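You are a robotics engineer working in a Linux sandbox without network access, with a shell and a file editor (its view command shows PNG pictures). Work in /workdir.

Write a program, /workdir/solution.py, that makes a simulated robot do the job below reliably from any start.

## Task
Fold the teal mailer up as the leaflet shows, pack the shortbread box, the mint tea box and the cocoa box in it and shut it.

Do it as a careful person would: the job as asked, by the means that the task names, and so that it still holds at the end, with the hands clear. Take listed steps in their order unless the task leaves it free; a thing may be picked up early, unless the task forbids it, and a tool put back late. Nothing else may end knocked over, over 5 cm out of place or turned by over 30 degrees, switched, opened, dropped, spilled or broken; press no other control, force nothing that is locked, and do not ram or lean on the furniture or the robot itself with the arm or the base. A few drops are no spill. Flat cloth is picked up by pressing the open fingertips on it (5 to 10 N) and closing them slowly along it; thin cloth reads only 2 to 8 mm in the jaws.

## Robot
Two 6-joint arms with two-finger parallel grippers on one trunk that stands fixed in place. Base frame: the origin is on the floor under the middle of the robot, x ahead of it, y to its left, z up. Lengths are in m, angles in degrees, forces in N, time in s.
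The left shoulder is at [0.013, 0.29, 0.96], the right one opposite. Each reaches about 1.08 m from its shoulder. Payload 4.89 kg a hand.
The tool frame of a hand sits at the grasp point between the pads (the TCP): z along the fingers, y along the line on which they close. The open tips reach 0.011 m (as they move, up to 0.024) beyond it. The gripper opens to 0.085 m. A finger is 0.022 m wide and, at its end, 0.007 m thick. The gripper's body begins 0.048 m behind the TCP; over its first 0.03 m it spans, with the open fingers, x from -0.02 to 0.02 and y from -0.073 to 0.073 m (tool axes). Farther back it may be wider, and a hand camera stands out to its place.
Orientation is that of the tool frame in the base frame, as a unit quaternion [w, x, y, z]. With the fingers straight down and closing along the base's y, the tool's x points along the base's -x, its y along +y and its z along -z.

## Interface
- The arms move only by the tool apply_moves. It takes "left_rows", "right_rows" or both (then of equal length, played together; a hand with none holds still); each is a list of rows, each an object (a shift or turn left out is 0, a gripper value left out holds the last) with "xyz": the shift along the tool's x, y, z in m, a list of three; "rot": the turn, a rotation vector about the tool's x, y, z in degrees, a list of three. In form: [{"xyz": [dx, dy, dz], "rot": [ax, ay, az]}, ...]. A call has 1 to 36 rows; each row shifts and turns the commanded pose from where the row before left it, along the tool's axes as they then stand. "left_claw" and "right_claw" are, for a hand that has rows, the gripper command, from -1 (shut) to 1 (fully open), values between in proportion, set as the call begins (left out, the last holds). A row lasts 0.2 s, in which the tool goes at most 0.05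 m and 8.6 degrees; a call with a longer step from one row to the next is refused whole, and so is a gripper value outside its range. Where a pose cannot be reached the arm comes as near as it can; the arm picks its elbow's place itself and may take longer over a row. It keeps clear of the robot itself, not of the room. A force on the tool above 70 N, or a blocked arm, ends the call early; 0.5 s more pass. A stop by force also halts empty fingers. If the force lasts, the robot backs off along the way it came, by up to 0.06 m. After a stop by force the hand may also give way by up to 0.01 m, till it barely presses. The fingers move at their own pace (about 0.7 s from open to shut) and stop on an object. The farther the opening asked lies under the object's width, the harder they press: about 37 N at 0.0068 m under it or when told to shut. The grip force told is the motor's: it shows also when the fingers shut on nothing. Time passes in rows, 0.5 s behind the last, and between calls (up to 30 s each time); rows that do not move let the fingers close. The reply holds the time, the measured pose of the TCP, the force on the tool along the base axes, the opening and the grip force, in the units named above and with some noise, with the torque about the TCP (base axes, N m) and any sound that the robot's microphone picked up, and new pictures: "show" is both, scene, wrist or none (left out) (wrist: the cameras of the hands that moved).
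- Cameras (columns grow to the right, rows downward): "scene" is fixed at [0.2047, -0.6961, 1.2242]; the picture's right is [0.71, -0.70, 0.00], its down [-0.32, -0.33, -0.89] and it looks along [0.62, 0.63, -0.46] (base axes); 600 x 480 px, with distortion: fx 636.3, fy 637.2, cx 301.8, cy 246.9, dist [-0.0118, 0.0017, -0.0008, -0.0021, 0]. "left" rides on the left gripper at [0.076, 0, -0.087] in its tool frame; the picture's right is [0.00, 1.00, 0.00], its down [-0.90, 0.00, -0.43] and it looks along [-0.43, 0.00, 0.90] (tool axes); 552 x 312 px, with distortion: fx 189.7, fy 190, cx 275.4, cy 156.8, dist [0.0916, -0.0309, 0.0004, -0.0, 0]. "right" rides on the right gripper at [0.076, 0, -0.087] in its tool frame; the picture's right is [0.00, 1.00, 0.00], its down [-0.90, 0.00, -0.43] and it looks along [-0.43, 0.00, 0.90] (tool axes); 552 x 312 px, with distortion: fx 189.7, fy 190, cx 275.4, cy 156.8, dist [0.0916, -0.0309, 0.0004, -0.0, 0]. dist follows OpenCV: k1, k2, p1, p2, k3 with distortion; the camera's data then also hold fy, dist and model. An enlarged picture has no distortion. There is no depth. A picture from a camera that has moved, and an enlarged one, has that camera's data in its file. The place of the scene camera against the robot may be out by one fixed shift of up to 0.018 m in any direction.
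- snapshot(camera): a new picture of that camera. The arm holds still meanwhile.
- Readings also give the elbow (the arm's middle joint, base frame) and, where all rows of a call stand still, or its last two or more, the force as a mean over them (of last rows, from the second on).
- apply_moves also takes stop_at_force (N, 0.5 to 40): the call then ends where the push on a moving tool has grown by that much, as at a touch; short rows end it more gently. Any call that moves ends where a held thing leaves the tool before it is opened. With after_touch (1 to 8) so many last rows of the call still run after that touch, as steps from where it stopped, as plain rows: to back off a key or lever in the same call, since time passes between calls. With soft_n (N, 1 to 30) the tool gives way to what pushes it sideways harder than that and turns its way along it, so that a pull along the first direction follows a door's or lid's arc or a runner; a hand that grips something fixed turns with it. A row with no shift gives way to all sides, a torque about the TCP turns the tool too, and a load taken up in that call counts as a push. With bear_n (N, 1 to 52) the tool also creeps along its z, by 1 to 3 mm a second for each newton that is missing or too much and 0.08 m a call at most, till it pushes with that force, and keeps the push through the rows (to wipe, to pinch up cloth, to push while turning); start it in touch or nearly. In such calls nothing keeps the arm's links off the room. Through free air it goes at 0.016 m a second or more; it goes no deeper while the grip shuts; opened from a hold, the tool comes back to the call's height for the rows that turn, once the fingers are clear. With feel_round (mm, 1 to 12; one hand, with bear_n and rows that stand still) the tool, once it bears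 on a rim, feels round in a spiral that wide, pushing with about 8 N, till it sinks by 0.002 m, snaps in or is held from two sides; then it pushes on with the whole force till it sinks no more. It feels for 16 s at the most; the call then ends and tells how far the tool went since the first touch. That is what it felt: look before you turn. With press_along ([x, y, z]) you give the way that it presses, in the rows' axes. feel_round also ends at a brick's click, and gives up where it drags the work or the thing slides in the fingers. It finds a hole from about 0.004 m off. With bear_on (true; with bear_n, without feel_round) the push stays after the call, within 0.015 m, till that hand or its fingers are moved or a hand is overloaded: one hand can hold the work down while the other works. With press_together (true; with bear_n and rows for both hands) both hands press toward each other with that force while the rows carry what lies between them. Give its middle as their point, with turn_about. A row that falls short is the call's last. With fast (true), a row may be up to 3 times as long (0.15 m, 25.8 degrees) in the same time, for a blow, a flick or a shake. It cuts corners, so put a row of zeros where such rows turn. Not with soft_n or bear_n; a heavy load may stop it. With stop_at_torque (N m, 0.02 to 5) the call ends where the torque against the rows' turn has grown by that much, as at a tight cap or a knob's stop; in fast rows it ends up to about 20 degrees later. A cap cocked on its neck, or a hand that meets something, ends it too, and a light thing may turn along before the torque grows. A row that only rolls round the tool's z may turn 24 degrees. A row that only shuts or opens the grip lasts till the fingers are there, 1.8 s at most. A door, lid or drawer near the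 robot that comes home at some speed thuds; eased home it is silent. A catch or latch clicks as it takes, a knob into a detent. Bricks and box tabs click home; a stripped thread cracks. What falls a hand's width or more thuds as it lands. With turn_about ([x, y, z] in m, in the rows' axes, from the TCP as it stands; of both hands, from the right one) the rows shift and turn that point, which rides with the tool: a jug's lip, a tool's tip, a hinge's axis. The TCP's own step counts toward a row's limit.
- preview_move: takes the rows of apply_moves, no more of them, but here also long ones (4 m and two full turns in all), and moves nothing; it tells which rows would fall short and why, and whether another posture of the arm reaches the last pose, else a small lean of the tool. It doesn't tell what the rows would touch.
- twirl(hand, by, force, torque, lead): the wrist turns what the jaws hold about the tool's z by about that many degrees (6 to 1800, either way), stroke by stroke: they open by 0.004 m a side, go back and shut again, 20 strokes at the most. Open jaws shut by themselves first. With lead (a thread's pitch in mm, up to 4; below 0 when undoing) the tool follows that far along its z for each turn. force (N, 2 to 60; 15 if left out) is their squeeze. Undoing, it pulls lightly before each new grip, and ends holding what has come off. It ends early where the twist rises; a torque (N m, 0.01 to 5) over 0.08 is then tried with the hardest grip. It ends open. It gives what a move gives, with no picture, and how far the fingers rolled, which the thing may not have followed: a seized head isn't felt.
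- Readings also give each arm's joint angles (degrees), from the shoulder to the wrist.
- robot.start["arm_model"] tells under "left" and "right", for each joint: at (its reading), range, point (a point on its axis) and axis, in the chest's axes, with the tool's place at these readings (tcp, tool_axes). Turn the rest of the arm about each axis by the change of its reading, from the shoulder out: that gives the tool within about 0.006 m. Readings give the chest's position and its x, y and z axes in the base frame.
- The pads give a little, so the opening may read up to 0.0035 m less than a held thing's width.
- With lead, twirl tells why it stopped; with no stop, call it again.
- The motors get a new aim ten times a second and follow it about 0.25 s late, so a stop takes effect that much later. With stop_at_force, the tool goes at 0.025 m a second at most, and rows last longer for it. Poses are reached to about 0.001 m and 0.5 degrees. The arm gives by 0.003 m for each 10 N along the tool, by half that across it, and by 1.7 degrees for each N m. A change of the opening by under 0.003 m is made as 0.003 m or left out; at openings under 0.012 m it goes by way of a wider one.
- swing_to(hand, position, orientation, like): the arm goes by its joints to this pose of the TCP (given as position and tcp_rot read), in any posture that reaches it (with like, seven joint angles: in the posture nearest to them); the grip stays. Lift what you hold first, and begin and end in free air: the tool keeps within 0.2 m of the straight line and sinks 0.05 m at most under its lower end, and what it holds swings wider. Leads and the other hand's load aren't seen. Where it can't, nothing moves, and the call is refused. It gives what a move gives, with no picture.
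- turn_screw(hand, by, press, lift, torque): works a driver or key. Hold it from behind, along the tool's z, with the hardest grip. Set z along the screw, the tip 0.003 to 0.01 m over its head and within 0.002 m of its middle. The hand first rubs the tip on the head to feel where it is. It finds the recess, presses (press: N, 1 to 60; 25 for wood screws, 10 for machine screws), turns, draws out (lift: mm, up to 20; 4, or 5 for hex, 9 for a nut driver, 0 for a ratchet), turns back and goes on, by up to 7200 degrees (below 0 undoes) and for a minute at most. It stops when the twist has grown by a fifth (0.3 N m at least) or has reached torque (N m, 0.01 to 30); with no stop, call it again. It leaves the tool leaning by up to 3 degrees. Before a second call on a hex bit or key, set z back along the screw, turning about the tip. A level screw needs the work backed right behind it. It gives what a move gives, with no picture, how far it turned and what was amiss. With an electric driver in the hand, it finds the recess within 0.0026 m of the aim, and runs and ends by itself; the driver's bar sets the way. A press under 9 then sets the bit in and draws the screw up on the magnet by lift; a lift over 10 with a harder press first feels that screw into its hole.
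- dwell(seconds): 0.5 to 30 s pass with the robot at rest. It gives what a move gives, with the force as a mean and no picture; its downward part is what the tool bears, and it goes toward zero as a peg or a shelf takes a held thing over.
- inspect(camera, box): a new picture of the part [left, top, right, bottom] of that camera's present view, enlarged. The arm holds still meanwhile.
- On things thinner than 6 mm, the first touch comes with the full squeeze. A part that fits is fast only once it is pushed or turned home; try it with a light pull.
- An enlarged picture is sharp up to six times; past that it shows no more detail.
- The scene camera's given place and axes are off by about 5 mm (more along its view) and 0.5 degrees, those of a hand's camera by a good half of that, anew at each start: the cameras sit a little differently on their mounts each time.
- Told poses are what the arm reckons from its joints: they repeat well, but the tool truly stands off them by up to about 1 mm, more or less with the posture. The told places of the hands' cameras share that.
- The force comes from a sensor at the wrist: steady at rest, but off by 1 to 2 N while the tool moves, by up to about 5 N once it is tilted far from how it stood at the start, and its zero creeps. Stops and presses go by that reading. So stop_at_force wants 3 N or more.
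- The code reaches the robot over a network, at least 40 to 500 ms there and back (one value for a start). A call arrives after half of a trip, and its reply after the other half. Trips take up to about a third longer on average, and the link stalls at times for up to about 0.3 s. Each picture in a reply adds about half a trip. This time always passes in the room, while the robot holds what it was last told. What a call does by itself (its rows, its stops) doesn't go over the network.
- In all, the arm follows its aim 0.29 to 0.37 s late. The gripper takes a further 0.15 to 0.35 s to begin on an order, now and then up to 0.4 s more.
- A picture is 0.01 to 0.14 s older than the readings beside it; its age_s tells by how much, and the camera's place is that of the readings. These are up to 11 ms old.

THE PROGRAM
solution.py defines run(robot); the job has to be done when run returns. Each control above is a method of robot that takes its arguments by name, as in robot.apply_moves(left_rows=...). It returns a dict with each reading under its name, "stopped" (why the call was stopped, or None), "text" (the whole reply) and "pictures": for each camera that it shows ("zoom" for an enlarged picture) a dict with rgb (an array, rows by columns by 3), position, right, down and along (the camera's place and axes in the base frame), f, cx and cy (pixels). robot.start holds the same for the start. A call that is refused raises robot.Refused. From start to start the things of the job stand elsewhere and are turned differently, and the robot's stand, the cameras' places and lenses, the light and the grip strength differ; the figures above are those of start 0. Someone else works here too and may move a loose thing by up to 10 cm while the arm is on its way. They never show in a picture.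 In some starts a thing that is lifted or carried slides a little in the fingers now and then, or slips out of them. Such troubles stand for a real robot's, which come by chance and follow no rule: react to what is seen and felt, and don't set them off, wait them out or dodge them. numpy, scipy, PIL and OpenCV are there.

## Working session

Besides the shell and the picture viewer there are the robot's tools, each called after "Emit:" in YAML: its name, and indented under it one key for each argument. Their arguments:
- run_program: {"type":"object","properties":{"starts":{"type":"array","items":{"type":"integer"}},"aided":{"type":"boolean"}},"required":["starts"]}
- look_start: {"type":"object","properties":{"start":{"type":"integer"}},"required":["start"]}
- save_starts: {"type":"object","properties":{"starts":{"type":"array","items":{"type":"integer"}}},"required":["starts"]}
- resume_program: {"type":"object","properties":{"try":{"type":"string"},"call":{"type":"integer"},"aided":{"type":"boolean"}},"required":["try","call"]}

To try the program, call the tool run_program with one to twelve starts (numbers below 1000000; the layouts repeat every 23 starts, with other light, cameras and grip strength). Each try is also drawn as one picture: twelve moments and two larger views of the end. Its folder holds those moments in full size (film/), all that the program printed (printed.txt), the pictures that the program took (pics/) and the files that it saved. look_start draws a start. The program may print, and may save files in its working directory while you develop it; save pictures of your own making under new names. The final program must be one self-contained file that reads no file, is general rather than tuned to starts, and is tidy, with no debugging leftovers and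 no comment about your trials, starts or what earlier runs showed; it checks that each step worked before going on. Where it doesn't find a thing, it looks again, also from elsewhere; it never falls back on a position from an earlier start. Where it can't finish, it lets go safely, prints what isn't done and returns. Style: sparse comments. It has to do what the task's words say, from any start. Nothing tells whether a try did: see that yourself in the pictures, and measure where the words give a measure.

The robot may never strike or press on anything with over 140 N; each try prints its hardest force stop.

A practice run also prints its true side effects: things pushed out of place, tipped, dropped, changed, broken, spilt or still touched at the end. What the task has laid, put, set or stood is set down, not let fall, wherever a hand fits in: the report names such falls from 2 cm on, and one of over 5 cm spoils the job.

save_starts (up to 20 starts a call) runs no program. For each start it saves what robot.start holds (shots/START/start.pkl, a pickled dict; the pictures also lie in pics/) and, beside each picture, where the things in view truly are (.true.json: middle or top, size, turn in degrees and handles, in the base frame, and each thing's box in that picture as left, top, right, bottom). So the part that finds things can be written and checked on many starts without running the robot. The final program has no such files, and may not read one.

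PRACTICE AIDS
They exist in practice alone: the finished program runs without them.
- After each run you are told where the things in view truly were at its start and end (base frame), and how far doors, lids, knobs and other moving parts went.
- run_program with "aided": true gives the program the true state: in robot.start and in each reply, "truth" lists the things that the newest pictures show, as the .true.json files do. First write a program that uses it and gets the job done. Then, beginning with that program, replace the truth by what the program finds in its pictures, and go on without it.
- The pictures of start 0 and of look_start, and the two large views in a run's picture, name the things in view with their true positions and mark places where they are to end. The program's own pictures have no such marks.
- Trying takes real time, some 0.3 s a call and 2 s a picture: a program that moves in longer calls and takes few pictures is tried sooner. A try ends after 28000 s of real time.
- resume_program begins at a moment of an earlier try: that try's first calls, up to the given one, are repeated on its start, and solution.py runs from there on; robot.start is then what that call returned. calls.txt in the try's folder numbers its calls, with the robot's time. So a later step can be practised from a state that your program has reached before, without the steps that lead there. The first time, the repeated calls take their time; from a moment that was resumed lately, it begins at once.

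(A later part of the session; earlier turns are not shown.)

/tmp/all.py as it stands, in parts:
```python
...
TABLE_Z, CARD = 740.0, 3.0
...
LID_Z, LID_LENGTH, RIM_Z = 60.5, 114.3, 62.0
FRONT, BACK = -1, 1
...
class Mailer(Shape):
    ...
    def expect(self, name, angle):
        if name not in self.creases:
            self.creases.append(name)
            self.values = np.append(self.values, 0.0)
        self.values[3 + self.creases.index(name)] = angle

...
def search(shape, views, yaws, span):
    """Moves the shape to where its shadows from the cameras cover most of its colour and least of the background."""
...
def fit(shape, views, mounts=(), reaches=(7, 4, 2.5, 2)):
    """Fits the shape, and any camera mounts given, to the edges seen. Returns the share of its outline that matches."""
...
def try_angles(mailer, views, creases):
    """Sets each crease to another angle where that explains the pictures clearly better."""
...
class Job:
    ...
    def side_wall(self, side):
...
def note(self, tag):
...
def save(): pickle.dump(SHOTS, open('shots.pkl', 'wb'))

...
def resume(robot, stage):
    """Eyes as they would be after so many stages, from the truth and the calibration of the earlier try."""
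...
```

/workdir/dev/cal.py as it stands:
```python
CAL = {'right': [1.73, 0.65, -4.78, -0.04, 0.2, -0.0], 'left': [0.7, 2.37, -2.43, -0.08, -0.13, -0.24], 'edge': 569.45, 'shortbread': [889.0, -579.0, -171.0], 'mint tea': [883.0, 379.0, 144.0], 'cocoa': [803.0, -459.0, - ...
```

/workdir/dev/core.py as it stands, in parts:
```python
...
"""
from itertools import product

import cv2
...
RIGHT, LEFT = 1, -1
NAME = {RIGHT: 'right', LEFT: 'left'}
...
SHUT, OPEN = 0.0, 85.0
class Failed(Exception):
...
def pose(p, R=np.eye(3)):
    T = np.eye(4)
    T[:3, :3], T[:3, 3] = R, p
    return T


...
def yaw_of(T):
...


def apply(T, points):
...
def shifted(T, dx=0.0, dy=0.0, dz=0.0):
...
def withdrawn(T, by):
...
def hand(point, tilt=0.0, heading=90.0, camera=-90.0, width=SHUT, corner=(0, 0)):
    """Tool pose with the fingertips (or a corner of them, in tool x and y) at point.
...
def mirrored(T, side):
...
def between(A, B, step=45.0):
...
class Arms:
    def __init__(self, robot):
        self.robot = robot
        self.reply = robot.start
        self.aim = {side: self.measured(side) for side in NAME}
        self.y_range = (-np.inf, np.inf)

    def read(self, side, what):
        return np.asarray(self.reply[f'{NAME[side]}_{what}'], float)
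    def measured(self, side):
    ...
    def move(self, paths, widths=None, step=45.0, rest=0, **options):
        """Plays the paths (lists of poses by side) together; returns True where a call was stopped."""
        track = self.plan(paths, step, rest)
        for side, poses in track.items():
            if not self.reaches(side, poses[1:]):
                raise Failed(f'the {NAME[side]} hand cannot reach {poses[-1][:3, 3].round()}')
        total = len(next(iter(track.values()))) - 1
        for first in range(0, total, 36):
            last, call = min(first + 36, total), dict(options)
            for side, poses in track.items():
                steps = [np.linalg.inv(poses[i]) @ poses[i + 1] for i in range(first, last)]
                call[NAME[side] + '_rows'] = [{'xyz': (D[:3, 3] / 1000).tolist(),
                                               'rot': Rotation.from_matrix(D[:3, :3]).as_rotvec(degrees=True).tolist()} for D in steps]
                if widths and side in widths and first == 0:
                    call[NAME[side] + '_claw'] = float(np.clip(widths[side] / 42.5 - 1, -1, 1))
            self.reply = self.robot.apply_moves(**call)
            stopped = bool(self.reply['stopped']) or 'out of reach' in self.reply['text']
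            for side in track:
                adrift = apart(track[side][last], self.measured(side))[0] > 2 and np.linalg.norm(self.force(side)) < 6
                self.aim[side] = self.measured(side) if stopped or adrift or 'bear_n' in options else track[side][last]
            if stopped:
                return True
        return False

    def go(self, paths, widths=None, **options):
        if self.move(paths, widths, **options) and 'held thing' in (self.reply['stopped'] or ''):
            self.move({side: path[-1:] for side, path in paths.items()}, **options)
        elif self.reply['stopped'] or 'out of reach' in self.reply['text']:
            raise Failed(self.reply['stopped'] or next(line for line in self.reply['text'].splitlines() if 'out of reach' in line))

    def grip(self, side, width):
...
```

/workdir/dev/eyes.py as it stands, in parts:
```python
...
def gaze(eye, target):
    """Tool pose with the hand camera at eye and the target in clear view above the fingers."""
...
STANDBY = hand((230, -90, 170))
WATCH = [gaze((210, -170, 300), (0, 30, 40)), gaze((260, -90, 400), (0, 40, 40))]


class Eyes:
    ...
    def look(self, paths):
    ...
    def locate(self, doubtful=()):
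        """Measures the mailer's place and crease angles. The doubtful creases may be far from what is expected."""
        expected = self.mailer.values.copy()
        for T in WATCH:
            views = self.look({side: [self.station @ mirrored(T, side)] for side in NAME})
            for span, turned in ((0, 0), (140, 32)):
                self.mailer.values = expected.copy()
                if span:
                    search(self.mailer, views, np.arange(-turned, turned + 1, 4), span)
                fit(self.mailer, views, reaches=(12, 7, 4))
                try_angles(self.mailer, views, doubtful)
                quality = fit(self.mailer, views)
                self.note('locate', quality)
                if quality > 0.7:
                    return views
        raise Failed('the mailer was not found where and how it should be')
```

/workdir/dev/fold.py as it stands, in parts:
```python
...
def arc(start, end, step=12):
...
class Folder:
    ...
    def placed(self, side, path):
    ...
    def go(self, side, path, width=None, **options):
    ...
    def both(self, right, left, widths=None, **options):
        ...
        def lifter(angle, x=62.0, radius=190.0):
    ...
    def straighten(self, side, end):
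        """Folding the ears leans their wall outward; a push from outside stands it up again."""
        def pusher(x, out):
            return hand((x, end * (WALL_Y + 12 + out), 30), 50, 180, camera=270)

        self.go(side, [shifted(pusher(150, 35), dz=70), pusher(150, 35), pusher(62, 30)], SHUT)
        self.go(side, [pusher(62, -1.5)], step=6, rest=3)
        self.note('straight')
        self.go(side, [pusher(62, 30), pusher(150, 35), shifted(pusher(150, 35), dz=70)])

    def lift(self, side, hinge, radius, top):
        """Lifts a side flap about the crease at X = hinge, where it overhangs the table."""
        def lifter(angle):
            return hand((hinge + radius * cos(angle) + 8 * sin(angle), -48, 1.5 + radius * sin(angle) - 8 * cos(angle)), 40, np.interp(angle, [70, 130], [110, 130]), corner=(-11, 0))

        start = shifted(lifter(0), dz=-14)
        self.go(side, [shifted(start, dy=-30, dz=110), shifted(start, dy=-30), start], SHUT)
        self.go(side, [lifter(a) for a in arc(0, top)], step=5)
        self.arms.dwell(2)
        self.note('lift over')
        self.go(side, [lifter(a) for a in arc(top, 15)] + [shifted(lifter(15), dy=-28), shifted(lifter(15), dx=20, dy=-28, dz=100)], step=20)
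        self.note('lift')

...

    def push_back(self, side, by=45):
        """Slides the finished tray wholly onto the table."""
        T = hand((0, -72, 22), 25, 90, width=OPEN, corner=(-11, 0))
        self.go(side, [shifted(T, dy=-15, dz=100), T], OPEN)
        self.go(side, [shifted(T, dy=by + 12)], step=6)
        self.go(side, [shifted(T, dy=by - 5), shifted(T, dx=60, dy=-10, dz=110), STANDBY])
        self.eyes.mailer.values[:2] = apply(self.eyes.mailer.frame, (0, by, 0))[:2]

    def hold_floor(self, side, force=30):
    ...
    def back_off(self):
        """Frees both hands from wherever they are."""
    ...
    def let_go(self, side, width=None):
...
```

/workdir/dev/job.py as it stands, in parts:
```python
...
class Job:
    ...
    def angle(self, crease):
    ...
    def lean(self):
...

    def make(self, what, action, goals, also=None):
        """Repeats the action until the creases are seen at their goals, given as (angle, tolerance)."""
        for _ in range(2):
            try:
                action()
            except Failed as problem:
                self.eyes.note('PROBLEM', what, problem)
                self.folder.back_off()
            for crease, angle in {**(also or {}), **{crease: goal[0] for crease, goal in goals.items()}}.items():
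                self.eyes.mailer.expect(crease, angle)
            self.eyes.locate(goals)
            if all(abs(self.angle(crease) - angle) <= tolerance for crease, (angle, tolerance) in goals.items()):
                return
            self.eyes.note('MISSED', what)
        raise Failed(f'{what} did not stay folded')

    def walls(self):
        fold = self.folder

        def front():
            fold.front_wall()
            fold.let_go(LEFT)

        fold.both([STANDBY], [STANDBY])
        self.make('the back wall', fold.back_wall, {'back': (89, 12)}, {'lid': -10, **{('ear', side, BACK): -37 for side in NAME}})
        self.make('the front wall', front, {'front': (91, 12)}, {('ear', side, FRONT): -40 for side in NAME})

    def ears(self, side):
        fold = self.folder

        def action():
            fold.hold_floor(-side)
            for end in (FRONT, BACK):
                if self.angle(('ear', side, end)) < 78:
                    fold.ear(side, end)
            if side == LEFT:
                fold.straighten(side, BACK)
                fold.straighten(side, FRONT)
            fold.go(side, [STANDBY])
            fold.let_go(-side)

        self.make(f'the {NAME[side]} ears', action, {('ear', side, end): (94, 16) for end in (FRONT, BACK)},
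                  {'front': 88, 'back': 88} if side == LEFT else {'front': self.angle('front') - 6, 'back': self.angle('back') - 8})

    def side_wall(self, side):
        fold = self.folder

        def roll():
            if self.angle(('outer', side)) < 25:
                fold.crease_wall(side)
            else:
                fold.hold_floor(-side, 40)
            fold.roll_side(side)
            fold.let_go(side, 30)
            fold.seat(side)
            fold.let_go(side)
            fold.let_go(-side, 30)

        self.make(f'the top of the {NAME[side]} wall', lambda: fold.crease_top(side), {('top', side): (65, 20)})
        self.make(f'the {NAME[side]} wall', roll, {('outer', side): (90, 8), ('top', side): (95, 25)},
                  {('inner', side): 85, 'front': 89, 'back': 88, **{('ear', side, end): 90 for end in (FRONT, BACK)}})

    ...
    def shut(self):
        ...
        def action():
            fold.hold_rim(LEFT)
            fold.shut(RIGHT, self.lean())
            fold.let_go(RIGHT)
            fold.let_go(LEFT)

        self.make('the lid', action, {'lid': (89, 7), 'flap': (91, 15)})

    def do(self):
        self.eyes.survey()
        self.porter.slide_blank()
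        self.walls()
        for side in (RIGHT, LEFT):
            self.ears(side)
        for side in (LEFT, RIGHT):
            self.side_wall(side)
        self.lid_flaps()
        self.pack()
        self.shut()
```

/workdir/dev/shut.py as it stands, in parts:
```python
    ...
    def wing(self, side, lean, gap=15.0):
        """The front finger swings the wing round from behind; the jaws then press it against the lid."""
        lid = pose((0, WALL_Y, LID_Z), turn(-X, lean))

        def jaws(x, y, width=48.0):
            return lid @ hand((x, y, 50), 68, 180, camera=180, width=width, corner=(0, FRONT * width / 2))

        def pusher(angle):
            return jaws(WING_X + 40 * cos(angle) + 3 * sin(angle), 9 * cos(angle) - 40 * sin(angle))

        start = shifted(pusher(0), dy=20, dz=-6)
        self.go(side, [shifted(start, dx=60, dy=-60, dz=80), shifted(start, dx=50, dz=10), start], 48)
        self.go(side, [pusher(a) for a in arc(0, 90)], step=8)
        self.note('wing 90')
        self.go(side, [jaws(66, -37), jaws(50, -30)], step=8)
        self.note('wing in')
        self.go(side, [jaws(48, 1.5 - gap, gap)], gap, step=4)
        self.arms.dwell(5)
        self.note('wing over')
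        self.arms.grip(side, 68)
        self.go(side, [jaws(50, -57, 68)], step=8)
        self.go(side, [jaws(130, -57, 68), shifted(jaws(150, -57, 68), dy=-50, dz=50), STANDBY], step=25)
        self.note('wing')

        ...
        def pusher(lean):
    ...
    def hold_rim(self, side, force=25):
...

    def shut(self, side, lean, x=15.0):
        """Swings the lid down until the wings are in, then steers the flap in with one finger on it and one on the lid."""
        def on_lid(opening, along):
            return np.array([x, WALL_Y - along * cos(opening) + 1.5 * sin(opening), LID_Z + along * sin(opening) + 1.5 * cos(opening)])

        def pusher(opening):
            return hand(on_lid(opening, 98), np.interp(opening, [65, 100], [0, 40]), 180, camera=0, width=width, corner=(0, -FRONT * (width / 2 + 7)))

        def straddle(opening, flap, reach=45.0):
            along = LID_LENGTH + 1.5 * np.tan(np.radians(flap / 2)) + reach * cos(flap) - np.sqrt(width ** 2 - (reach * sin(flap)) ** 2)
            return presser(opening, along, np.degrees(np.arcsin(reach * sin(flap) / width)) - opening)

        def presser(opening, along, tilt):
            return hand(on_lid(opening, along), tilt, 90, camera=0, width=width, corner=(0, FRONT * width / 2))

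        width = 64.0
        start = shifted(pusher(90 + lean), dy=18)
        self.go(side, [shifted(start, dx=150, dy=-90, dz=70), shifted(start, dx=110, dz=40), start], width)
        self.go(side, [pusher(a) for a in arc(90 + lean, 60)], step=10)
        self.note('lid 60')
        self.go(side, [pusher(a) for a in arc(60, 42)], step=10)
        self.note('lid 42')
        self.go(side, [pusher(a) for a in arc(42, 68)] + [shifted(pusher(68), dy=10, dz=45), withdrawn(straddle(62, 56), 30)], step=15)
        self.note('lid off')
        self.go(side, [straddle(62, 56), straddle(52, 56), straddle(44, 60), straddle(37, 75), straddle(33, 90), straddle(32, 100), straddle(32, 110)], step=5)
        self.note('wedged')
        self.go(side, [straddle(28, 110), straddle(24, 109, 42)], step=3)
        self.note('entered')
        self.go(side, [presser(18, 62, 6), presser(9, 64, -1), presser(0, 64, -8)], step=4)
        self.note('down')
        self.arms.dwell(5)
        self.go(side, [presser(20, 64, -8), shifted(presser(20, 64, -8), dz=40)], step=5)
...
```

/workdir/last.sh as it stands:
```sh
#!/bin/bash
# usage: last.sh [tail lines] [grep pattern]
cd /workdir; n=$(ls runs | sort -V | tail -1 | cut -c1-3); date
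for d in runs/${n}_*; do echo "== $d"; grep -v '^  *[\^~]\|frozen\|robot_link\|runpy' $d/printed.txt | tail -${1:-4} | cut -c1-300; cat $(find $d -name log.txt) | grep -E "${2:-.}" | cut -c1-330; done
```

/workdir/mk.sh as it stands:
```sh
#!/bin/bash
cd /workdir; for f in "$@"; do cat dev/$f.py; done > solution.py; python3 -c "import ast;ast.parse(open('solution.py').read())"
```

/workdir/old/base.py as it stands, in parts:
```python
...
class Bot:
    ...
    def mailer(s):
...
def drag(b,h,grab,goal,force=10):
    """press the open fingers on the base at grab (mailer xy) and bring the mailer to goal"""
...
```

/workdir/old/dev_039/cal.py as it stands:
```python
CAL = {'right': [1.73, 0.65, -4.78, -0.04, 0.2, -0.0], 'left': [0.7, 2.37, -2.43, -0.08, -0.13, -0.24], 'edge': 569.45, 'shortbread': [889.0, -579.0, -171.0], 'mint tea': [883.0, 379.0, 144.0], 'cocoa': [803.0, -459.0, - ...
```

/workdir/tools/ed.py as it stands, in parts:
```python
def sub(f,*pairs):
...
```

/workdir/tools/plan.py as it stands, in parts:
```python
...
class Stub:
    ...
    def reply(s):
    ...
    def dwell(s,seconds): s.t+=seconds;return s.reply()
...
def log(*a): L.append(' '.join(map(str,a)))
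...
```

View /workdir/runs/041_start13/film.png

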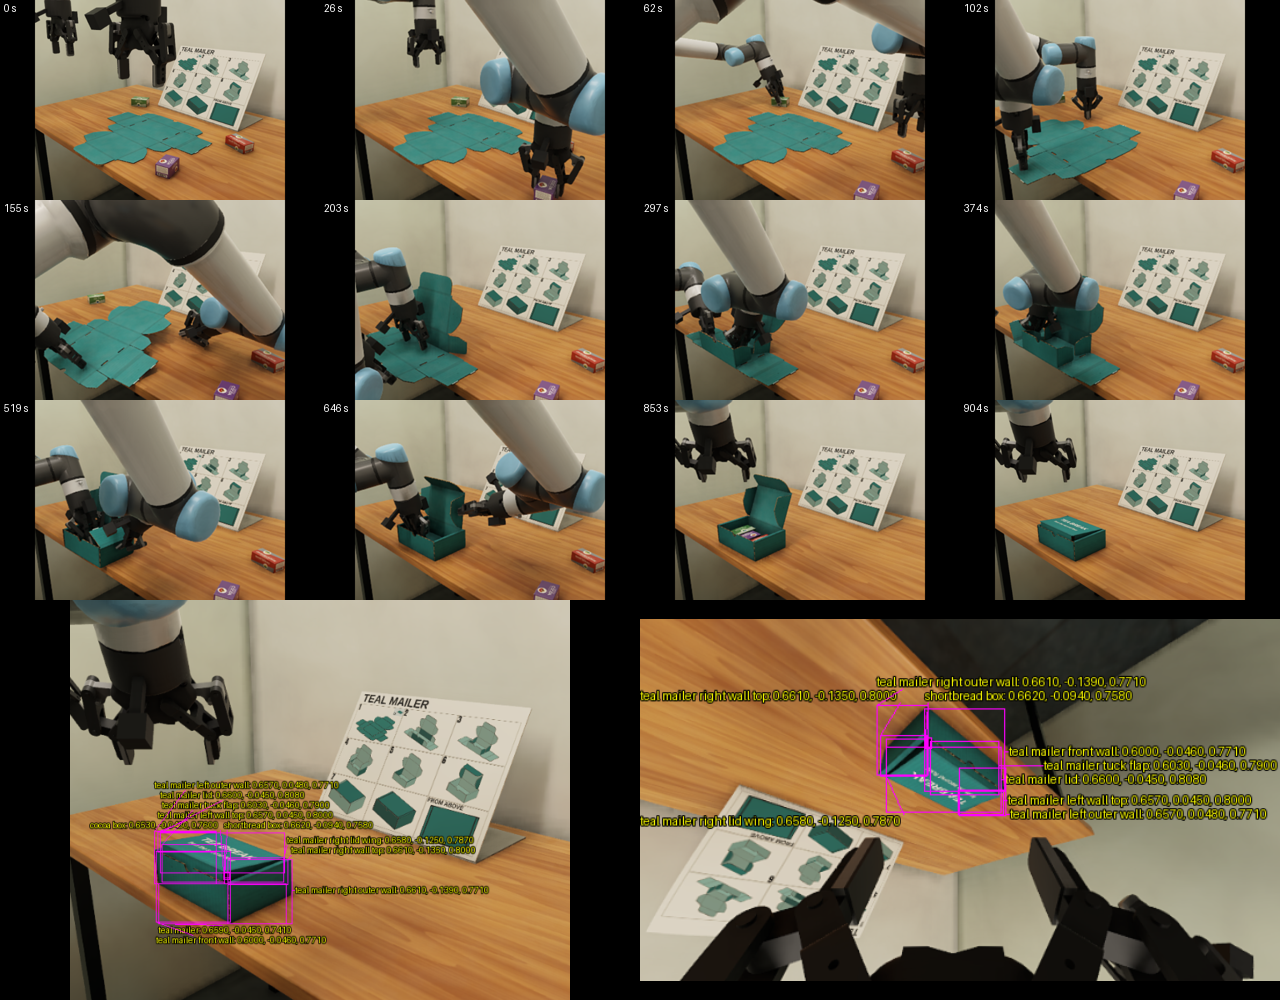

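```bash
cd /workdir && cp -r dev old/dev_041 && cat tools/ed.py tools/cal.py dev/t6.py && cat > /tmp/e.py <<'EOF'
exec(open('tools/ed.py').read())
sub('dev/core.py',
("""            stopped = bool(self.reply['stopped']) or 'out of reach' in self.reply['text']
""", """            self.stop = self.reply['stopped'] or next((line for line in self.reply['text'].splitlines() if 'out of reach' in line), '')
"""),
("self.measured(side) if stopped or adrift", "self.measured(side) if self.stop or adrift"),
("""            if stopped:
                return True
""", """            if self.stop:
                row = re.search(r'row (\\d+)', self.stop)
                self.unplayed = {side: poses[min(first + int(row[1]), last) if row else last:] for side, poses in track.items()}
                return True
"""),
("""        if self.move(paths, widths, **options) and 'held thing' in (self.reply['stopped'] or ''):
            self.move({side: path[-1:] for side, path in paths.items()}, **options)
        elif self.reply['stopped'] or 'out of reach' in self.reply['text']:
            raise Failed(self.reply['stopped'] or next(line for line in self.reply['text'].splitlines() if 'out of reach' in line))
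""", """        \"\"\"A move that has to be completed. Card that slips off a finger stops a call as a lost load would, so it goes on then.\"\"\"
        for _ in range(10):
            if not self.move(paths, widths, **options):
                return
            if 'held thing' not in self.stop:
                break
            paths, widths = self.unplayed, None
        raise Failed(self.stop)
"""),
("        self.y_range = (-np.inf, np.inf)\n", "        self.y_range = (-np.inf, np.inf)\n        self.stop, self.unplayed = '', {}\n"),
("from itertools import product\n", "import re\nfrom itertools import product\n"),
)
sub('dev/fold.py',
("""a push from outside stands it up again.\"\"\"""", """a push from outside, starting behind the lid, stands it up again.\"\"\""""),
("""        self.go(side, [shifted(pusher(150, 35), dz=70), pusher(150, 35), pusher(62, 30)], SHUT)
        self.go(side, [pusher(62, -1.5)], step=6, rest=3)
        self.note('straight')
        self.go(side, [pusher(62, 30), pusher(150, 35), shifted(pusher(150, 35), dz=70)])
""", """        wide = 110 if end == BACK else 35
        self.go(side, [shifted(pusher(165, 35), dz=70), pusher(165, wide), pusher(65, wide)], SHUT)
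        self.go(side, [pusher(65, 24)], step=14)
        self.note('nearly')
        self.go(side, [pusher(65, -1.5)], step=6, rest=3)
        self.note('straight')
        self.go(side, [pusher(65, (wide + 20) / 2), pusher(165, (wide + 20) / 2), shifted(pusher(165, 35), dz=70)])
"""),
("""        self.go(side, [shifted(start, dy=-30, dz=110), shifted(start, dy=-30), start], SHUT)
        self.go(side, [lifter(a) for a in arc(0, top)], step=5)
""", """        self.go(side, [shifted(start, dy=-30, dz=110), shifted(start, dy=-30), shifted(start, dy=-12)], SHUT)
        self.go(side, [start] + [lifter(a) for a in arc(0, top)], step=5)
"""),
("""    def push_back(self""", """    def drag(self, goal):
        \"\"\"Two fingertips, pressed on the floor, draw the tray to the goal.\"\"\"
        T = hand((0, 0, CARD), 12, 90, width=OPEN, corner=(11, 0))
        self.go(RIGHT, [shifted(T, dz=110), shifted(T, dz=6)], OPEN)
        self.go(RIGHT, [shifted(T, dz=-4)], step=4, rest=1)
        self.note('drag')
        self.arms.go({RIGHT: between(self.arms.aim[RIGHT], goal @ shifted(T, dz=-4), 3)}, rest=2)
        self.eyes.mailer.values[:3] = *goal[:2, 3], yaw_of(goal)
        self.let_go(RIGHT)

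    def push_back(self"""),
)
sub('dev/shut.py',
("""    def shut(self, side, lean, x=15.0):""", """    def shut(self, side, opening, x=15.0):"""),
("""        start = shifted(pusher(90 + lean), dy=18)
        self.go(side, [shifted(start, dx=150, dy=-90, dz=70), shifted(start, dx=110, dz=40), start], width)
        self.go(side, [pusher(a) for a in arc(90 + lean, 60)], step=10)
        self.note('lid 60')
        self.go(side, [pusher(a) for a in arc(60, 42)], step=10)
        self.note('lid 42')
        self.go(side, [pusher(a) for a in arc(42, 68)] + [shifted(pusher(68), dy=10, dz=45), withdrawn(straddle(62, 56), 30)], step=15)
""", """        if opening > 68:
            start = shifted(pusher(opening), dy=18)
            self.go(side, [shifted(start, dx=150, dy=-90, dz=70), shifted(start, dx=110, dz=40), start], width)
            self.go(side, [pusher(a) for a in arc(opening, 42)], step=10, rest=2)
            self.note('lid 42')
            self.go(side, [pusher(a) for a in arc(42, 68)] + [shifted(pusher(68), dy=10, dz=45)], step=15)
        self.go(side, [withdrawn(straddle(62, 56), 30)], width)
"""),
("""        self.arms.dwell(5)
        self.go(side, [presser(20, 64, -8), shifted(presser(20, 64, -8), dz=40)], step=5)
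        self.note('released')
""", """        self.arms.dwell(3)
        self.go(side, [presser(20, 64, -8), shifted(presser(20, 64, -8), dz=40)], step=8)
        self.note('released')

    def press_lid(self, side):
        T = hand((15, -42, RIM_Z), camera=0)
        self.go(side, [shifted(T, dz=75), shifted(T, dz=45)], SHUT)
        self.arms.move({side: self.placed(side, [shifted(T, dz=-3)])}, step=5, rest=2, stop_at_force=14)
        self.note('pressed')
        self.arms.dwell(4)
        self.note('pressed')
"""),
)
sub('dev/eyes.py',
("""WATCH = [gaze((210, -170, 300), (0, 30, 40)), gaze((260, -90, 400), (0, 40, 40))]
""", """WATCH = [gaze((210, -170, 300), (0, 30, 40)), gaze((260, -90, 400), (0, 40, 40))]
PROFILE = gaze((270, -50, 72), (0, -20, 62))
"""),
("""        raise Failed('the mailer was not found where and how it should be')
""", """        raise Failed('the mailer was not found where and how it should be')

    def measure_lid(self, views):
        \"\"\"A gap under the lid hardly shows from above, so this adds a level view from each side.\"\"\"
        views += self.look({side: [self.mailer.frame @ mirrored(PROFILE, side)] for side in NAME})
        try_angles(self.mailer, views, ['lid'])
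        quality = fit(self.mailer, views)
        self.note('locate', quality)
"""),
)
sub('dev/job.py',
("""    def make(self, what, action, goals, also=None):
        \"\"\"Repeats the action until the creases are seen at their goals, given as (angle, tolerance).\"\"\"
        for _ in range(2):
            try:
                action()
            except Failed as problem:
                self.eyes.note('PROBLEM', what, problem)
                self.folder.back_off()
""", """    def attempt(self, action, *args):
        try:
            action(*args)
        except Failed as problem:
            self.eyes.note('PROBLEM', problem)
            self.folder.back_off()

    def square_up(self):
        \"\"\"Keeps the front of the tray overhanging the table, so that the fingers can get under it.\"\"\"
        for _ in range(4):
            ends = apply(np.linalg.inv(self.eyes.station) @ self.eyes.mailer.frame, [(-175, 0, 0), (175, 0, 0)])
            if -10 < ends[:, 1].min() and ends[:, 1].max() < 7 and abs(ends[:, 0].mean()) < 20:
                return
            self.attempt(self.folder.drag, self.eyes.station @ pose((np.clip(ends[:, 0].mean(), -8, 8), -1, 0)))
            self.eyes.locate()
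        raise Failed("the mailer could not be kept at the table's edge")

    def make(self, what, action, goals, also=None, at_edge=False):
        \"\"\"Repeats the action until the creases are seen at their goals, given as (angle, tolerance).\"\"\"
        for _ in range(3):
            if at_edge:
                self.square_up()
            self.attempt(action)
"""),
("{('ear', side, FRONT): -40 for side in NAME})", "{('ear', side, FRONT): -40 for side in NAME}, at_edge=True)"),
("""            if side == LEFT:
                fold.straighten(side, BACK)
                fold.straighten(side, FRONT)
""", ""),
("""                  {'front': 88, 'back': 88} if side == LEFT else {'front': self.angle('front') - 6, 'back': self.angle('back') - 8})
""", """                  {'front': self.angle('front') - 5, 'back': self.angle('back') - 9}, at_edge=True)

    def straighten(self):
        fold = self.folder

        def action():
            fold.hold_floor(RIGHT, 40)
            for end in (BACK, FRONT):
                fold.straighten(LEFT, end)
            fold.go(LEFT, [STANDBY])
            fold.let_go(RIGHT)

        self.make('the upright walls', action, {'back': (86, 6), 'front': (89, 8)}, {'lid': -4}, at_edge=True)
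"""),
("{('top', side): (65, 20)})", "{('top', side): (65, 20)}, at_edge=True)"),
("**{('ear', side, end): 90 for end in (FRONT, BACK)}})", "**{('ear', side, end): 90 for end in (FRONT, BACK)}}, at_edge=True)"),
("""            fold.hold_rim(LEFT)
            fold.shut(RIGHT, self.lean())
            fold.let_go(RIGHT)
            fold.let_go(LEFT)

        self.make('the lid', action, {'lid': (89, 7), 'flap': (91, 15)})
""", """            if opening > 22:
                fold.hold_rim(LEFT)
                fold.shut(RIGHT, opening)
                fold.let_go(LEFT)
            fold.press_lid(RIGHT)
            fold.let_go(RIGHT)

        for _ in range(4):
            opening = 90 + self.lean()
            self.attempt(action)
            self.eyes.mailer.expect('lid', 88)
            self.eyes.mailer.expect('flap', 91)
            self.eyes.measure_lid(self.eyes.locate(['lid', 'flap']))
            fold.both([STANDBY], [STANDBY])
            if 90 + self.lean() < 4 and abs(self.angle('flap') - 91) < 16:
                return
        raise Failed('the lid did not stay shut')
"""),
("""            self.ears(side)
""", """            self.ears(side)
        self.straighten()
"""),
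)
EOF
python3 /tmp/e.py && ./mk.sh core shape see eyes port fold shut job dbg t7 && cat tools/plan.py
```

```text
def sub(f,*pairs):
    f='/workdir/'+f;s=open(f).read()
    for a,b in pairs:
        assert a in s,(f,a); s=s.replace(a,b)
    open(f,'w').write(s)
import sys,re;sys.path[:0]=['/workdir/tools'];import lay,numpy as np
r=sys.argv[1];t=float(sys.argv[2]);S=[s for s in lay.shots(r) if s['t']<=t];C={s['name']:np.round(s['mount'],2).tolist() for s in S}
C['edge']=float(re.search(r'survey.*, ([\d.]+)\]$',open(f'/workdir/runs/{r}/log.txt').read(),re.M).group(1))
for n in('shortbread','mint tea','cocoa'): b=S[-1]['truth'][n+' box'];C[n]=[b['centre'][0]*1e3,b['centre'][1]*1e3,b['yaw']]
open('/workdir/dev/cal.py','w').write(f'CAL = {C}\n');print(C)
print([l.strip() for l in open(f'/workdir/runs/{r}/calls.txt') if abs(float(l.split()[1])-t)<2])
LOOK = True; HIDE = 'lbe lfe rbe rfe low row liw riw lwt rwt fw'.split()
def run(robot):
    a, e, f, p = resume(robot, 6)
    def see(*exp):
        for c, v in exp: e.mailer.expect(c, v)
        try: e.locate()
        except Failed: log('lost')
        truth(robot.snapshot(camera='scene')); SHOTS[-1]['truth'] = {k: dict(v) for k, v in TR.items()}
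        t = TR['teal mailer']; e.mailer.values[:3] = t['centre'][0] * 1e3, t['centre'][1] * 1e3, t['yaw']
        for c in e.mailer.creases:
            if long_name(c) in TR and 'old' not in TR[long_name(c)]: e.mailer.expect(c, TR[long_name(c)]['now'])
        f.note('TRUE')
    try:
        def rolled(s): return *[((c, s), 90) for c in ('outer', 'top', 'inner')], *[(('ear', s, d), 90) for d in NAME]
        f.push_back(RIGHT); see(); lean = lambda: 90 - e.mailer.angle('lid') - e.mailer.angle('back')
        f.hold_tray(LEFT); f.tuck_flap(RIGHT, lean()); f.let_go(LEFT); see(('flap', 55), ('lid', -19))
        for side in NAME: f.hold_tray(-side); f.wing(side, lean()); f.let_go(-side); see((('wing', side), 95))
        for name, slot in (('shortbread', 1), ('mint tea', -1), ('cocoa', 0)):
            p.pack(name, slot); see()
            t = TR[name + ' box']; log('PACKED', name, apply(np.linalg.inv(true_frame()), np.array(t['centre']) * 1e3).round(1), wrap(t['yaw'] - TR['teal mailer']['yaw'] - 90, 180))
        f.hold_rim(LEFT); f.shut(RIGHT, lean()); f.let_go(RIGHT); f.let_go(LEFT); see(('lid', 90), ('flap', 90))
    except Failed as x: log('FAILED', x, a.reply['text'][-300:])
"""dry run of a whole program on saved layouts with a kinematic stub and perfect eyes: python3 tools/plan.py files... [starts=..]"""
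import sys,os;sys.path[:0]=['/workdir/tools'];import lay,time,traceback
os.chdir('/tmp');o=dict(a.split('=') for a in sys.argv[1:] if '=' in a);STUB=1
open('/tmp/all.py','w').write(''.join(open(f'/workdir/dev/{f}.py').read() for f in sys.argv[1:] if '=' not in f));exec(compile(open('/tmp/all.py').read(),'/tmp/all.py','exec'))
np.set_printoptions(precision=0,suppress=True,linewidth=200)
class Stub:
    Refused=KeyError
    def __init__(s): s.T={1:hand((550,-300,1000),camera=180),-1:hand((550,100,1000),camera=180)};s.t=0;s.w={1:85,-1:85};s.start=s.reply();s.gap=999;s.ymax=0
    def reply(s):
        r={'stopped':None,'text':'','time_s':s.t}
        for k,n in NAME.items(): r.update({n+'_position':s.T[k][:3,3]/1e3,n+'_tcp_rot':np.roll(Rotation.from_matrix(s.T[k][:3,:3]).as_quat(),1),n+'_ft_force':np.zeros(3),n+'_grip_width':(s.w[k]+2.3)/1e3,n+'_grasp_force':20})
        return r
    def dwell(s,seconds): s.t+=seconds;return s.reply()
    def apply_moves(s,**k):
        s.t+=.9
        for i in range(len(k.get('left_rows') or k['right_rows'])):
            s.t+=.2
            for h,n in NAME.items():
                if n+'_claw' in k: s.w[h]=(k[n+'_claw']+1)*42.5
                if n+'_rows' in k: r=k[n+'_rows'][i];s.T[h]=s.T[h]@pose(np.array(r['xyz'])*1e3,turn(r['rot'],1))
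            s.gap=min(s.gap,arm_gap(s.T[1],s.T[-1]));s.ymax=max(s.ymax,solve_arm(-1,s.T[-1])[1][:,1].max())
        return s.reply()
def survey(e):
    global E;E=e
    T=lay.truths(st);m=T['teal mailer'];e.mailer=Mailer(m['centre'][0]*1e3,m['centre'][1]*1e3,m['yaw']);edge=620 if st in(3,8,10) else 570
    e.station=flat_pose(edge-TABLE_EDGE_Y,MIDDLE_Y,-90,TABLE_Z);e.arms.y_range=(-780,530)
    for n,z in BOXES.items(): t=T[n+' box'];e.boxes[n]=Box(n,z,t['centre'][0]*1e3,t['centre'][1]*1e3,t['yaw'])
    x,y=GRID[...,0],GRID[...,1];bl=(x>1030)&(y>-260)&(y<140)|(y<-680)|(y>465)|(x>edge+700);e.room_map=cv2.distanceTransform((~bl).astype(np.uint8),cv2.DIST_L2,5)*CELL
Eyes.survey=survey;Eyes.look=lambda e,paths,**k:e.arms.go(paths);Eyes.locate=lambda e,*a,**k:e.arms.go({s:[e.station@mirrored(WATCH[0],s)] for s in NAME})
Eyes.note=lambda e,tag,*m:L.append(f'cage{m[0]:.0f}/{m[1]}') if tag=='cage' else L.append(tag[0]) if tag in BOXES else None
Folder.note=lambda *a:None
def log(*a): L.append(' '.join(map(str,a)))
Eyes.glance=lambda *a:None;fit=lambda *a,**k:1;slippage=lambda *a:np.zeros(3);slippage.match=1;shown=lambda *a:1
find_box=lambda n,v,near:Box(n,E.boxes[n].size,*E.boxes[n].values)
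for st in eval(o.get('starts','range(20)')):
    L=[];r=Stub();t=time.time();run(r)
    print(st,*L,'gap %.0f y %.0f robot %.0f t %.1f'%(r.gap,r.ymax,r.t,time.time()-t))
```

```bash
cd /workdir && cat > dev/t8.py <<'EOF'

def resumed(robot, stage, *more):
    a, e, f, p = resume(robot, stage); job = Job.__new__(Job); job.arms, job.eyes, job.folder, job.porter = a, e, f, p
    for c, v in more: e.mailer.expect(c, v)
    return job
def run(robot):
    try: test(robot); log('DONE')
    except Failed as x: log('FAILED', x)
    finally: save()
EOF
cat > dev/t9.py <<'EOF'
def test(robot):
    job = resumed(robot, 4, ('back', 66), ('front', 85)); job.eyes.locate(); job.straighten(); job.side_wall(LEFT)
EOF
python3 tools/cal.py 041_start8 274.6 && sed -i 's/Eyes.glance=lambda \*a:None;/Eyes.measure_lid=lambda e,v:e.arms.go({s:[e.mailer.frame@mirrored(PROFILE,s)] for s in NAME});Eyes.glance=lambda *a:None;/' tools/plan.py && python3 tools/plan.py core shape see eyes port fold shut job dbg t7 'starts=[0,3,8,9]'; ./mk.sh core shape see eyes port fold shut job dbg cal t8 t9
```

```text
{'right': [0.34, 1.48, -1.59, -0.08, 0.04, 0.17], 'left': [3.05, 1.53, -1.24, -0.11, 0.16, 0.1], 'edge': 619.04, 'shortbread': [749.0, -477.0, 170.0], 'mint tea': [833.0, 380.0, -39.0], 'cocoa': [936.0, -519.0, 75.0]}
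['109 274.6 s apply_moves', '110 274.7 s snapshot', '111 274.9 s snapshot']
0 c m cage26/25 s m c FAILED the lid did not stay shut gap 55 y 500 robot 761 t 1.4
3 m c cage13/12 s m c FAILED the lid did not stay shut gap 55 y 501 robot 763 t 1.4
8 m c cage32/31 s m c FAILED the lid did not stay shut gap 55 y 501 robot 762 t 1.4
9 s m c cage49/73 cage26/26 s m c FAILED the lid did not stay shut gap 55 y 500 robot 796 t 1.8
```

```bash
cd /workdir && sed -i "s/self.eyes.mailer.expect('lid', 88)/self.eyes.mailer.expect('lid', 178 - self.angle('back'))/" dev/job.py && python3 tools/plan.py core shape see eyes port fold shut job dbg t7 'starts=[0,3]'; ./mk.sh core shape see eyes port fold shut job dbg cal t8 t9
```

```text
0 c m cage26/25 s m c DONE gap 55 y 500 robot 694 t 1.4
3 m c cage13/12 s m c DONE gap 55 y 501 robot 696 t 1.3
```

Emit:
resume_program:
  try: "041_start8"
  call: 109
  aided: true

```text
start 8: the program ran to its end; ended at 324 s after 32 calls; force stops 0; side effects: none; picture: runs/042_start8/film.png
truly, at the start (base frame, m): teal mailer middle [0.766, -0.25, 0.741], turned -62.0 degrees; shortbread box middle [0.749, -0.477, 0.755], turned 170.0 degrees; teal mailer inside top [0.769, -0.248, 0.743], turned -62.0 degrees; mint tea box middle [0.839, 0.257, 0.758], turned -38.0 degrees; cocoa box middle [0.983, -0.348, 0.757], turned 75.0 degrees; teal mailer right front ear middle [0.744, -0.393, 0.741], turned to -0.0 degrees (shut 90.0, open 0.0); teal mailer front wall middle [0.688, -0.292, 0.741], turned to 0.0 degrees (shut 90.0, open 0.0); teal mailer left inner wall middle [0.676, -0.084, 0.741], turned to 0.0 degrees (shut 90.0, open 0.0); teal mailer left wall top middle [0.692, -0.113, 0.741], turned to 0.0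 degrees (shut 90.0, open 0.0); teal mailer left front ear middle [0.634, -0.189, 0.741], turned to -0.0 degrees (shut 90.0, open 0.0); teal mailer right outer wall middle [0.824, -0.358, 0.741], turned to -0.0 degrees (shut 90.0, open 0.0); teal mailer right wall top middle [0.839, -0.387, 0.741], turned to 0.0 degrees (shut 90.0, open 0.0); teal mailer right inner wall middle [0.855, -0.416, 0.741], turned to 0.0 degrees (shut 90.0, open 0.0); teal mailer left outer wall middle [0.707, -0.142, 0.741], turned to -0.0 degrees (shut 90.0, open 0.0); teal mailer left back ear middle [0.787, -0.106, 0.741], turned to 0.0 degrees (shut 90.0, open 0.0)
truly, at the end (base frame, m): teal mailer middle [0.657, -0.051, 0.741], turned -100.0 degrees; shortbread box middle [0.749, -0.477, 0.755], turned 170.0 degrees; teal mailer inside top [0.661, -0.051, 0.743], turned -100.0 degrees; mint tea box middle [0.833, 0.38, 0.758], turned -39.0 degrees; cocoa box middle [0.936, -0.519, 0.757], turned 75.0 degrees; teal mailer right front ear middle [0.607, -0.131, 0.772], turned to 94.1 degrees (shut 90.0, open 0.0); teal mailer right lid wing middle [0.752, -0.173, 0.845], turned to 0.0 degrees (shut 90.0, open 0.0); teal mailer left front ear middle [0.637, 0.041, 0.772], turned to 96.1 degrees (shut 90.0, open 0.0); teal mailer right back ear middle [0.688, -0.145, 0.778], turned to 94.8 degrees (shut 90.0, open 0.0); teal mailer front wall middle [0.596, -0.04, 0.771], turned to 85.0 degrees (shut 90.0, open 0.0); teal mailer right outer wall middle [0.636, -0.172, 0.742], turned to 0.1 degrees (shut 90.0, open 0.0); teal mailer right wall top middle [0.63, -0.204, 0.742], turned to 0.0 degrees (shut 90.0, open 0.0); teal mailer left lid wing middle [0.779, 0.031, 0.85], turned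 to 28.3 degrees (shut 90.0, open 0.0); teal mailer right inner wall middle [0.624, -0.236, 0.742], turned to 0.0 degrees (shut 90.0, open 0.0); teal mailer lid middle [0.769, -0.07, 0.844], turned to -8.9 degrees (shut 90.0, open 0.0); teal mailer left back ear middle [0.718, 0.028, 0.778], turned to 93.0 degrees (shut 90.0, open 0.0)
truly, parts that move: teal mailer right front ear turns from 90 (shut) to 0 (open) degrees: -0 at the start, -73.5 to 167.9 on the way, 94.1 at the end; teal mailer front wall turns from 90 (shut) to 0 (open) degrees: 0 at the start, -0.8 to 159.8 on the way, 85 at the end; teal mailer left inner wall turns from 90 (shut) to 0 (open) degrees: 0 at the start, 0 to 0 on the way, 0 at the end; teal mailer left wall top turns from 90 (shut) to 0 (open) degrees: 0 at the start, 0 to 0 on the way, -0 at the end; teal mailer left front ear turns from 90 (shut) to 0 (open) degrees: -0 at the start, -74.4 to 168.8 on the way, 96.1 at the end; teal mailer right outer wall turns from 90 (shut) to 0 (open) degrees: -0 at the start, -0 to 0.1 on the way, 0.1 at the end; teal mailer right wall top turns from 90 (shut) to 0 (open) degrees: 0 at the start, 0 to 0 on the way, 0 at the end; teal mailer right inner wall turns from 90 (shut) to 0 (open) degrees: 0 at the start, 0 to 0 on the way, 0 at the end
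```

```bash
cd /workdir && ./last.sh 2
```

```text
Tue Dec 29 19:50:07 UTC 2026
== runs/042_start8
 276.2 locate      [660.3, -51.6, -100.6] err [0.3, 0.4, 0.4] bw=65 l=-9/-9 fw=77/85 rbe=95/95 rfe=93/94 lbe=93/93 lfe=93/96 0.9
 281.3 . drag        L [ 3. -0.  1.] 85 R [ 1. -1.  9.] 86
 288.2 locate      [658.6, -50.8, -100.2] err [-0.4, 0.2, -0.2] fw=74/85 0.91
 293.4 . drag        L [ 3. -1.  0.] 85 R [ 1. -1.  9.] 86
 300.1 locate      [658.3, -50.3, -100.0] err [0.3, 0.7, -0.0] fw=61/85 0.81
 305.2 . drag        L [ 2. -0.  0.] 85 R [ 1. -2.  8.] 86
 312.0 locate      [658.1, -50.3, -99.9] err [0.1, 0.7, 0.1] fw=64/85 rfe=96/94 0.83
 317.3 . drag        L [ 3. -0.  0.] 85 R [-1.  2.  5.] 86
 324.1 locate      [656.9, -50.2, -99.8] err [-0.1, 0.8, 0.2] fw=74/85 0.9
FAILED the mailer could not be kept at the table's edge
```

```bash
cd /workdir && cat > /tmp/e.py <<'EOF'
exec(open('tools/ed.py').read())
s=open('dev/fold.py').read();a=s.index("    def drag(self");b=s.index("    def push_back(self")
open('dev/fold.py','w').write(s[:a]+'''    def pull_forward(self, goal):
        """Both fingertips, against the foot of the front wall, draw the tray forward to the goal and square it."""
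        def jaws(y, z=CARD + 3):
            return hand((0, y, z), 6, 270, width=OPEN, corner=(11, 0))

        self.go(RIGHT, [jaws(-38, 120), jaws(-38, 30)], OPEN)
        self.go(RIGHT, [jaws(-38), jaws(-54)], step=8)
        self.arms.go({RIGHT: between(self.arms.aim[RIGHT], goal @ jaws(-57.4), 4)}, rest=2)
        self.note('pulled')
        self.eyes.mailer.values[:3] = *goal[:2, 3], yaw_of(goal)
        self.go(RIGHT, [jaws(-42), jaws(-42, 120), STANDBY])

'''+s[b:])
sub('dev/job.py',
("""            if -10 < ends[:, 1].min() and ends[:, 1].max() < 7 and abs(ends[:, 0].mean()) < 20:
""", """            if ends[:, 1].max() < 7:
"""),
("self.attempt(self.folder.drag, self.eyes.station @ pose((np.clip(ends[:, 0].mean(), -8, 8), -1, 0)))", "self.attempt(self.folder.pull_forward, self.eyes.station @ pose((ends[:, 0].mean(), min(ends[:, 1].mean() - 4, 0), 0)))"),
("{('ear', side, FRONT): -40 for side in NAME}, at_edge=True)", "{('ear', side, FRONT): -40 for side in NAME})"),
("'back': self.angle('back') - 9}, at_edge=True)", "'back': self.angle('back') - 9})"),
("{'back': (86, 6), 'front': (89, 8)}, {'lid': -4}, at_edge=True)", "{'back': (86, 6)}, {'front': 90, 'lid': -4})"),
)
EOF
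python3 /tmp/e.py; ./mk.sh core shape see eyes port fold shut job dbg cal t8 t9
```

```text
(no output)
```

Emit:
resume_program:
  try: "041_start8"
  call: 109
  aided: true

```text
start 8: the program ran to its end; ended at 443 s after 80 calls; force stops 0; side effects: none; picture: runs/043_start8/film.png
truly, at the start (base frame, m): teal mailer middle [0.766, -0.25, 0.741], turned -62.0 degrees; shortbread box middle [0.749, -0.477, 0.755], turned 170.0 degrees; teal mailer inside top [0.769, -0.248, 0.743], turned -62.0 degrees; mint tea box middle [0.839, 0.257, 0.758], turned -38.0 degrees; cocoa box middle [0.983, -0.348, 0.757], turned 75.0 degrees; teal mailer right front ear middle [0.744, -0.393, 0.741], turned to -0.0 degrees (shut 90.0, open 0.0); teal mailer front wall middle [0.688, -0.292, 0.741], turned to 0.0 degrees (shut 90.0, open 0.0); teal mailer left inner wall middle [0.676, -0.084, 0.741], turned to 0.0 degrees (shut 90.0, open 0.0); teal mailer left wall top middle [0.692, -0.113, 0.741], turned to 0.0 degrees (shut 90.0, open 0.0); teal mailer left front ear middle [0.634, -0.189, 0.741], turned to -0.0 degrees (shut 90.0, open 0.0); teal mailer right outer wall middle [0.824, -0.358, 0.741], turned to -0.0 degrees (shut 90.0, open 0.0); teal mailer right wall top middle [0.839, -0.387, 0.741], turned to 0.0 degrees (shut 90.0, open 0.0); teal mailer right inner wall middle [0.855, -0.416, 0.741], turned to 0.0 degrees (shut 90.0, open 0.0); teal mailer left outer wall middle [0.707, -0.142, 0.741], turned to -0.0 degrees (shut 90.0, open 0.0); teal mailer left back ear middle [0.787, -0.106, 0.741], turned to 0.0 degrees (shut 90.0, open 0.0)
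truly, at the end (base frame, m): teal mailer middle [0.643, -0.053, 0.741], turned -93.0 degrees; shortbread box middle [0.749, -0.477, 0.755], turned 170.0 degrees; teal mailer inside top [0.647, -0.054, 0.743], turned -93.0 degrees; mint tea box middle [0.833, 0.38, 0.758], turned -39.0 degrees; cocoa box middle [0.936, -0.519, 0.757], turned 75.0 degrees; teal mailer right lid wing middle [0.711, -0.161, 0.858], turned to 0.0 degrees (shut 90.0, open 0.0); teal mailer left lid wing middle [0.714, 0.044, 0.86], turned to 25.4 degrees (shut 90.0, open 0.0); teal mailer tuck flap middle [0.735, -0.059, 0.938], turned to 1.2 degrees (shut 90.0, open 0.0); teal mailer left wall top middle [0.648, 0.037, 0.8], turned to 94.2 degrees (shut 90.0, open 0.0); teal mailer right front ear middle [0.606, -0.139, 0.769], turned to 94.0 degrees (shut 90.0, open 0.0); teal mailer lid middle [0.717, -0.058, 0.857], turned to -10.6 degrees (shut 90.0, open 0.0); teal mailer left outer wall middle [0.648, 0.04, 0.771], turned to 89.6 degrees (shut 90.0, open 0.0); teal mailer left inner wall middle [0.648, 0.033, 0.771], turned to 86.1 degrees (shut 90.0, open 0.0); teal mailer right back ear middle [0.672, -0.143, 0.771], turned to 94.8 degrees (shut 90.0, open 0.0); teal mailer front wall middle [0.585, -0.05, 0.771], turned to 91.1 degrees (shut 90.0, open 0.0); teal mailer left back ear middle [0.682, 0.035, 0.771], turned to 89.5 degrees (shut 90.0, open 0.0)
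truly, parts that move: teal mailer right front ear turns from 90 (shut) to 0 (open) degrees: -0 at the start, -0 to 94.1 on the way, 94 at the end; teal mailer front wall turns from 90 (shut) to 0 (open) degrees: 0 at the start, 0 to 92.3 on the way, 91.1 at the end; teal mailer left inner wall turns from 90 (shut) to 0 (open) degrees: 0 at the start, 0 to 110 on the way, 86.1 at the end; teal mailer left wall top turns from 90 (shut) to 0 (open) degrees: 0 at the start, 0 to 115.6 on the way, 94.2 at the end; teal mailer left front ear turns from 90 (shut) to 0 (open) degrees: -0 at the start, -0 to 114.6 on the way, 89.5 at the end; teal mailer right outer wall turns from 90 (shut) to 0 (open) degrees: -0 at the start, -0 to 0.1 on the way, 0 at the end; teal mailer right wall top turns from 90 (shut) to 0 (open) degrees: 0 at the start, 0 to 0 on the way, 0 at the end; teal mailer right inner wall turns from 90 (shut) to 0 (open) degrees: 0 at the start, 0 to 0 on the way, -0 at the end
```

```bash
cd /workdir && ./last.sh 2 . | cut -c1-200
```

```text
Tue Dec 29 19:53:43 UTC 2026
== runs/043_start8
 276.2 locate      [660.3, -51.6, -100.6] err [0.3, 0.4, 0.4] bw=65 l=-8/-9 fw=77/85 rbe=95/95 rfe=93/94 lbe=93/93 lfe=93/96 0.9
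 289.5 . nearly      L [ 4. -2.  3.] 0 R [ 3. -5. 40.] 22
 291.9 . straight    L [ 0. 12. -0.] 0 R [  2. -17.  41.] 21
 298.5 . nearly      L [ 5. -2.  2.] 0 R [ 2. -9. 40.] 22
 300.9 . straight    L [  3. -10.   3.] 0 R [ 2. -6. 39.] 21
 314.0 locate      [660.3, -51.2, -99.6] err [0.3, 0.8, 0.4] bw=85 fw=92/92 0.91
 321.5 . pulled      L [ 2. -1.  0.] 85 R [-0.  1.  0.] 85
 326.8 locate      [648.6, -51.8, -95.1] err [0.6, 0.2, -0.1] 0.9
 333.8 . pulled      L [ 3. -1.  0.] 85 R [-0.  0.  1.] 85
 339.2 locate      [641.8, -52.1, -92.5] err [0.8, -0.1, 0.5] fw=96/91 0.9
 357.2 . lift over   L [-2. -1.  1.] 0 R [  3. -10.  45.] 0
 361.9 . lift        L [ 2.  0. -0.] 0 R [ 3. -9. 46.] 0
 369.2 locate      [641.9, -52.4, -92.9] err [-0.1, 0.6, 0.1] bw=81 fw=99/91 lwt=66 0.91
 385.0 . lift over   L [ 0. -1. -1.] 0 R [ 1. -5. 39.] 22
 388.6 . lift        L [ 2.  0. -1.] 0 R [ 1. -5. 39.] 22
 391.4 . under       L [ 4. -3.  2.] 50 R [ 1. -5. 39.] 22
 395.4 . up          L [ 3. -3.  1.] 50 R [ 1. -5. 39.] 22
 398.3 . topped      L [-2. -0.  3.] 50 R [ 1. -5. 39.] 22
 407.3 . low         L [4. 0. 0.] 26 R [ 1. -4. 39.] 21
 409.3 . closing     L [ 3. -1.  1.] 17 R [ 1. -4. 39.] 21
 411.1 . closing     L [ 2. -1.  1.] 11 R [ 1. -4. 38.] 21
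 413.2 . squeezed    L [-2. -2.  2.] 9 R [ 1. -4. 38.] 21
 416.1 . down        L [ 5. -8. 24.] 14 R [-1. -5. 39.] 21
 419.8 . held        L [-3. -5. 20.] 9 R [-1. -4. 40.] 21
 429.6 . seated      L [  0. -10.  35.] 0 R [-0. -3. 39.] 21
 442.1 locate      [643.5, -52.9, -93.2] err [0.5, 0.1, -0.2] bw=87 fw=92/91 lbe=90 lfe=90/90 lwt=95/94 liw=85/86 low=89/90 0.89
DONE
```

```bash
cd /workdir && cat > dev/t9.py <<'EOF'
def test(robot):
    job = resumed(robot, 8, ('lid', 88), ('flap', 91)); e = job.eyes; e.measure_lid(e.locate(['lid', 'flap'])); log(90 + job.lean()); job.folder.both([STANDBY], [STANDBY]); job.shut(); log(90 + job.lean())
EOF
python3 tools/cal.py 041_start13 903.0; ./mk.sh core shape see eyes port fold shut job dbg cal t8 t9
```

```text
{'right': [1.11, -0.8, -6.43, -0.22, 0.25, -0.07], 'left': [3.22, -0.61, -2.96, 0.06, 0.26, -0.08], 'edge': 570.25, 'shortbread': [662.0, -94.0, 1.0], 'mint tea': [661.0, 2.0, 1.0], 'cocoa': [653.0, -46.0, 1.0]}
['349 903.0 s apply_moves', '350 903.5 s snapshot', '351 903.8 s snapshot']
```

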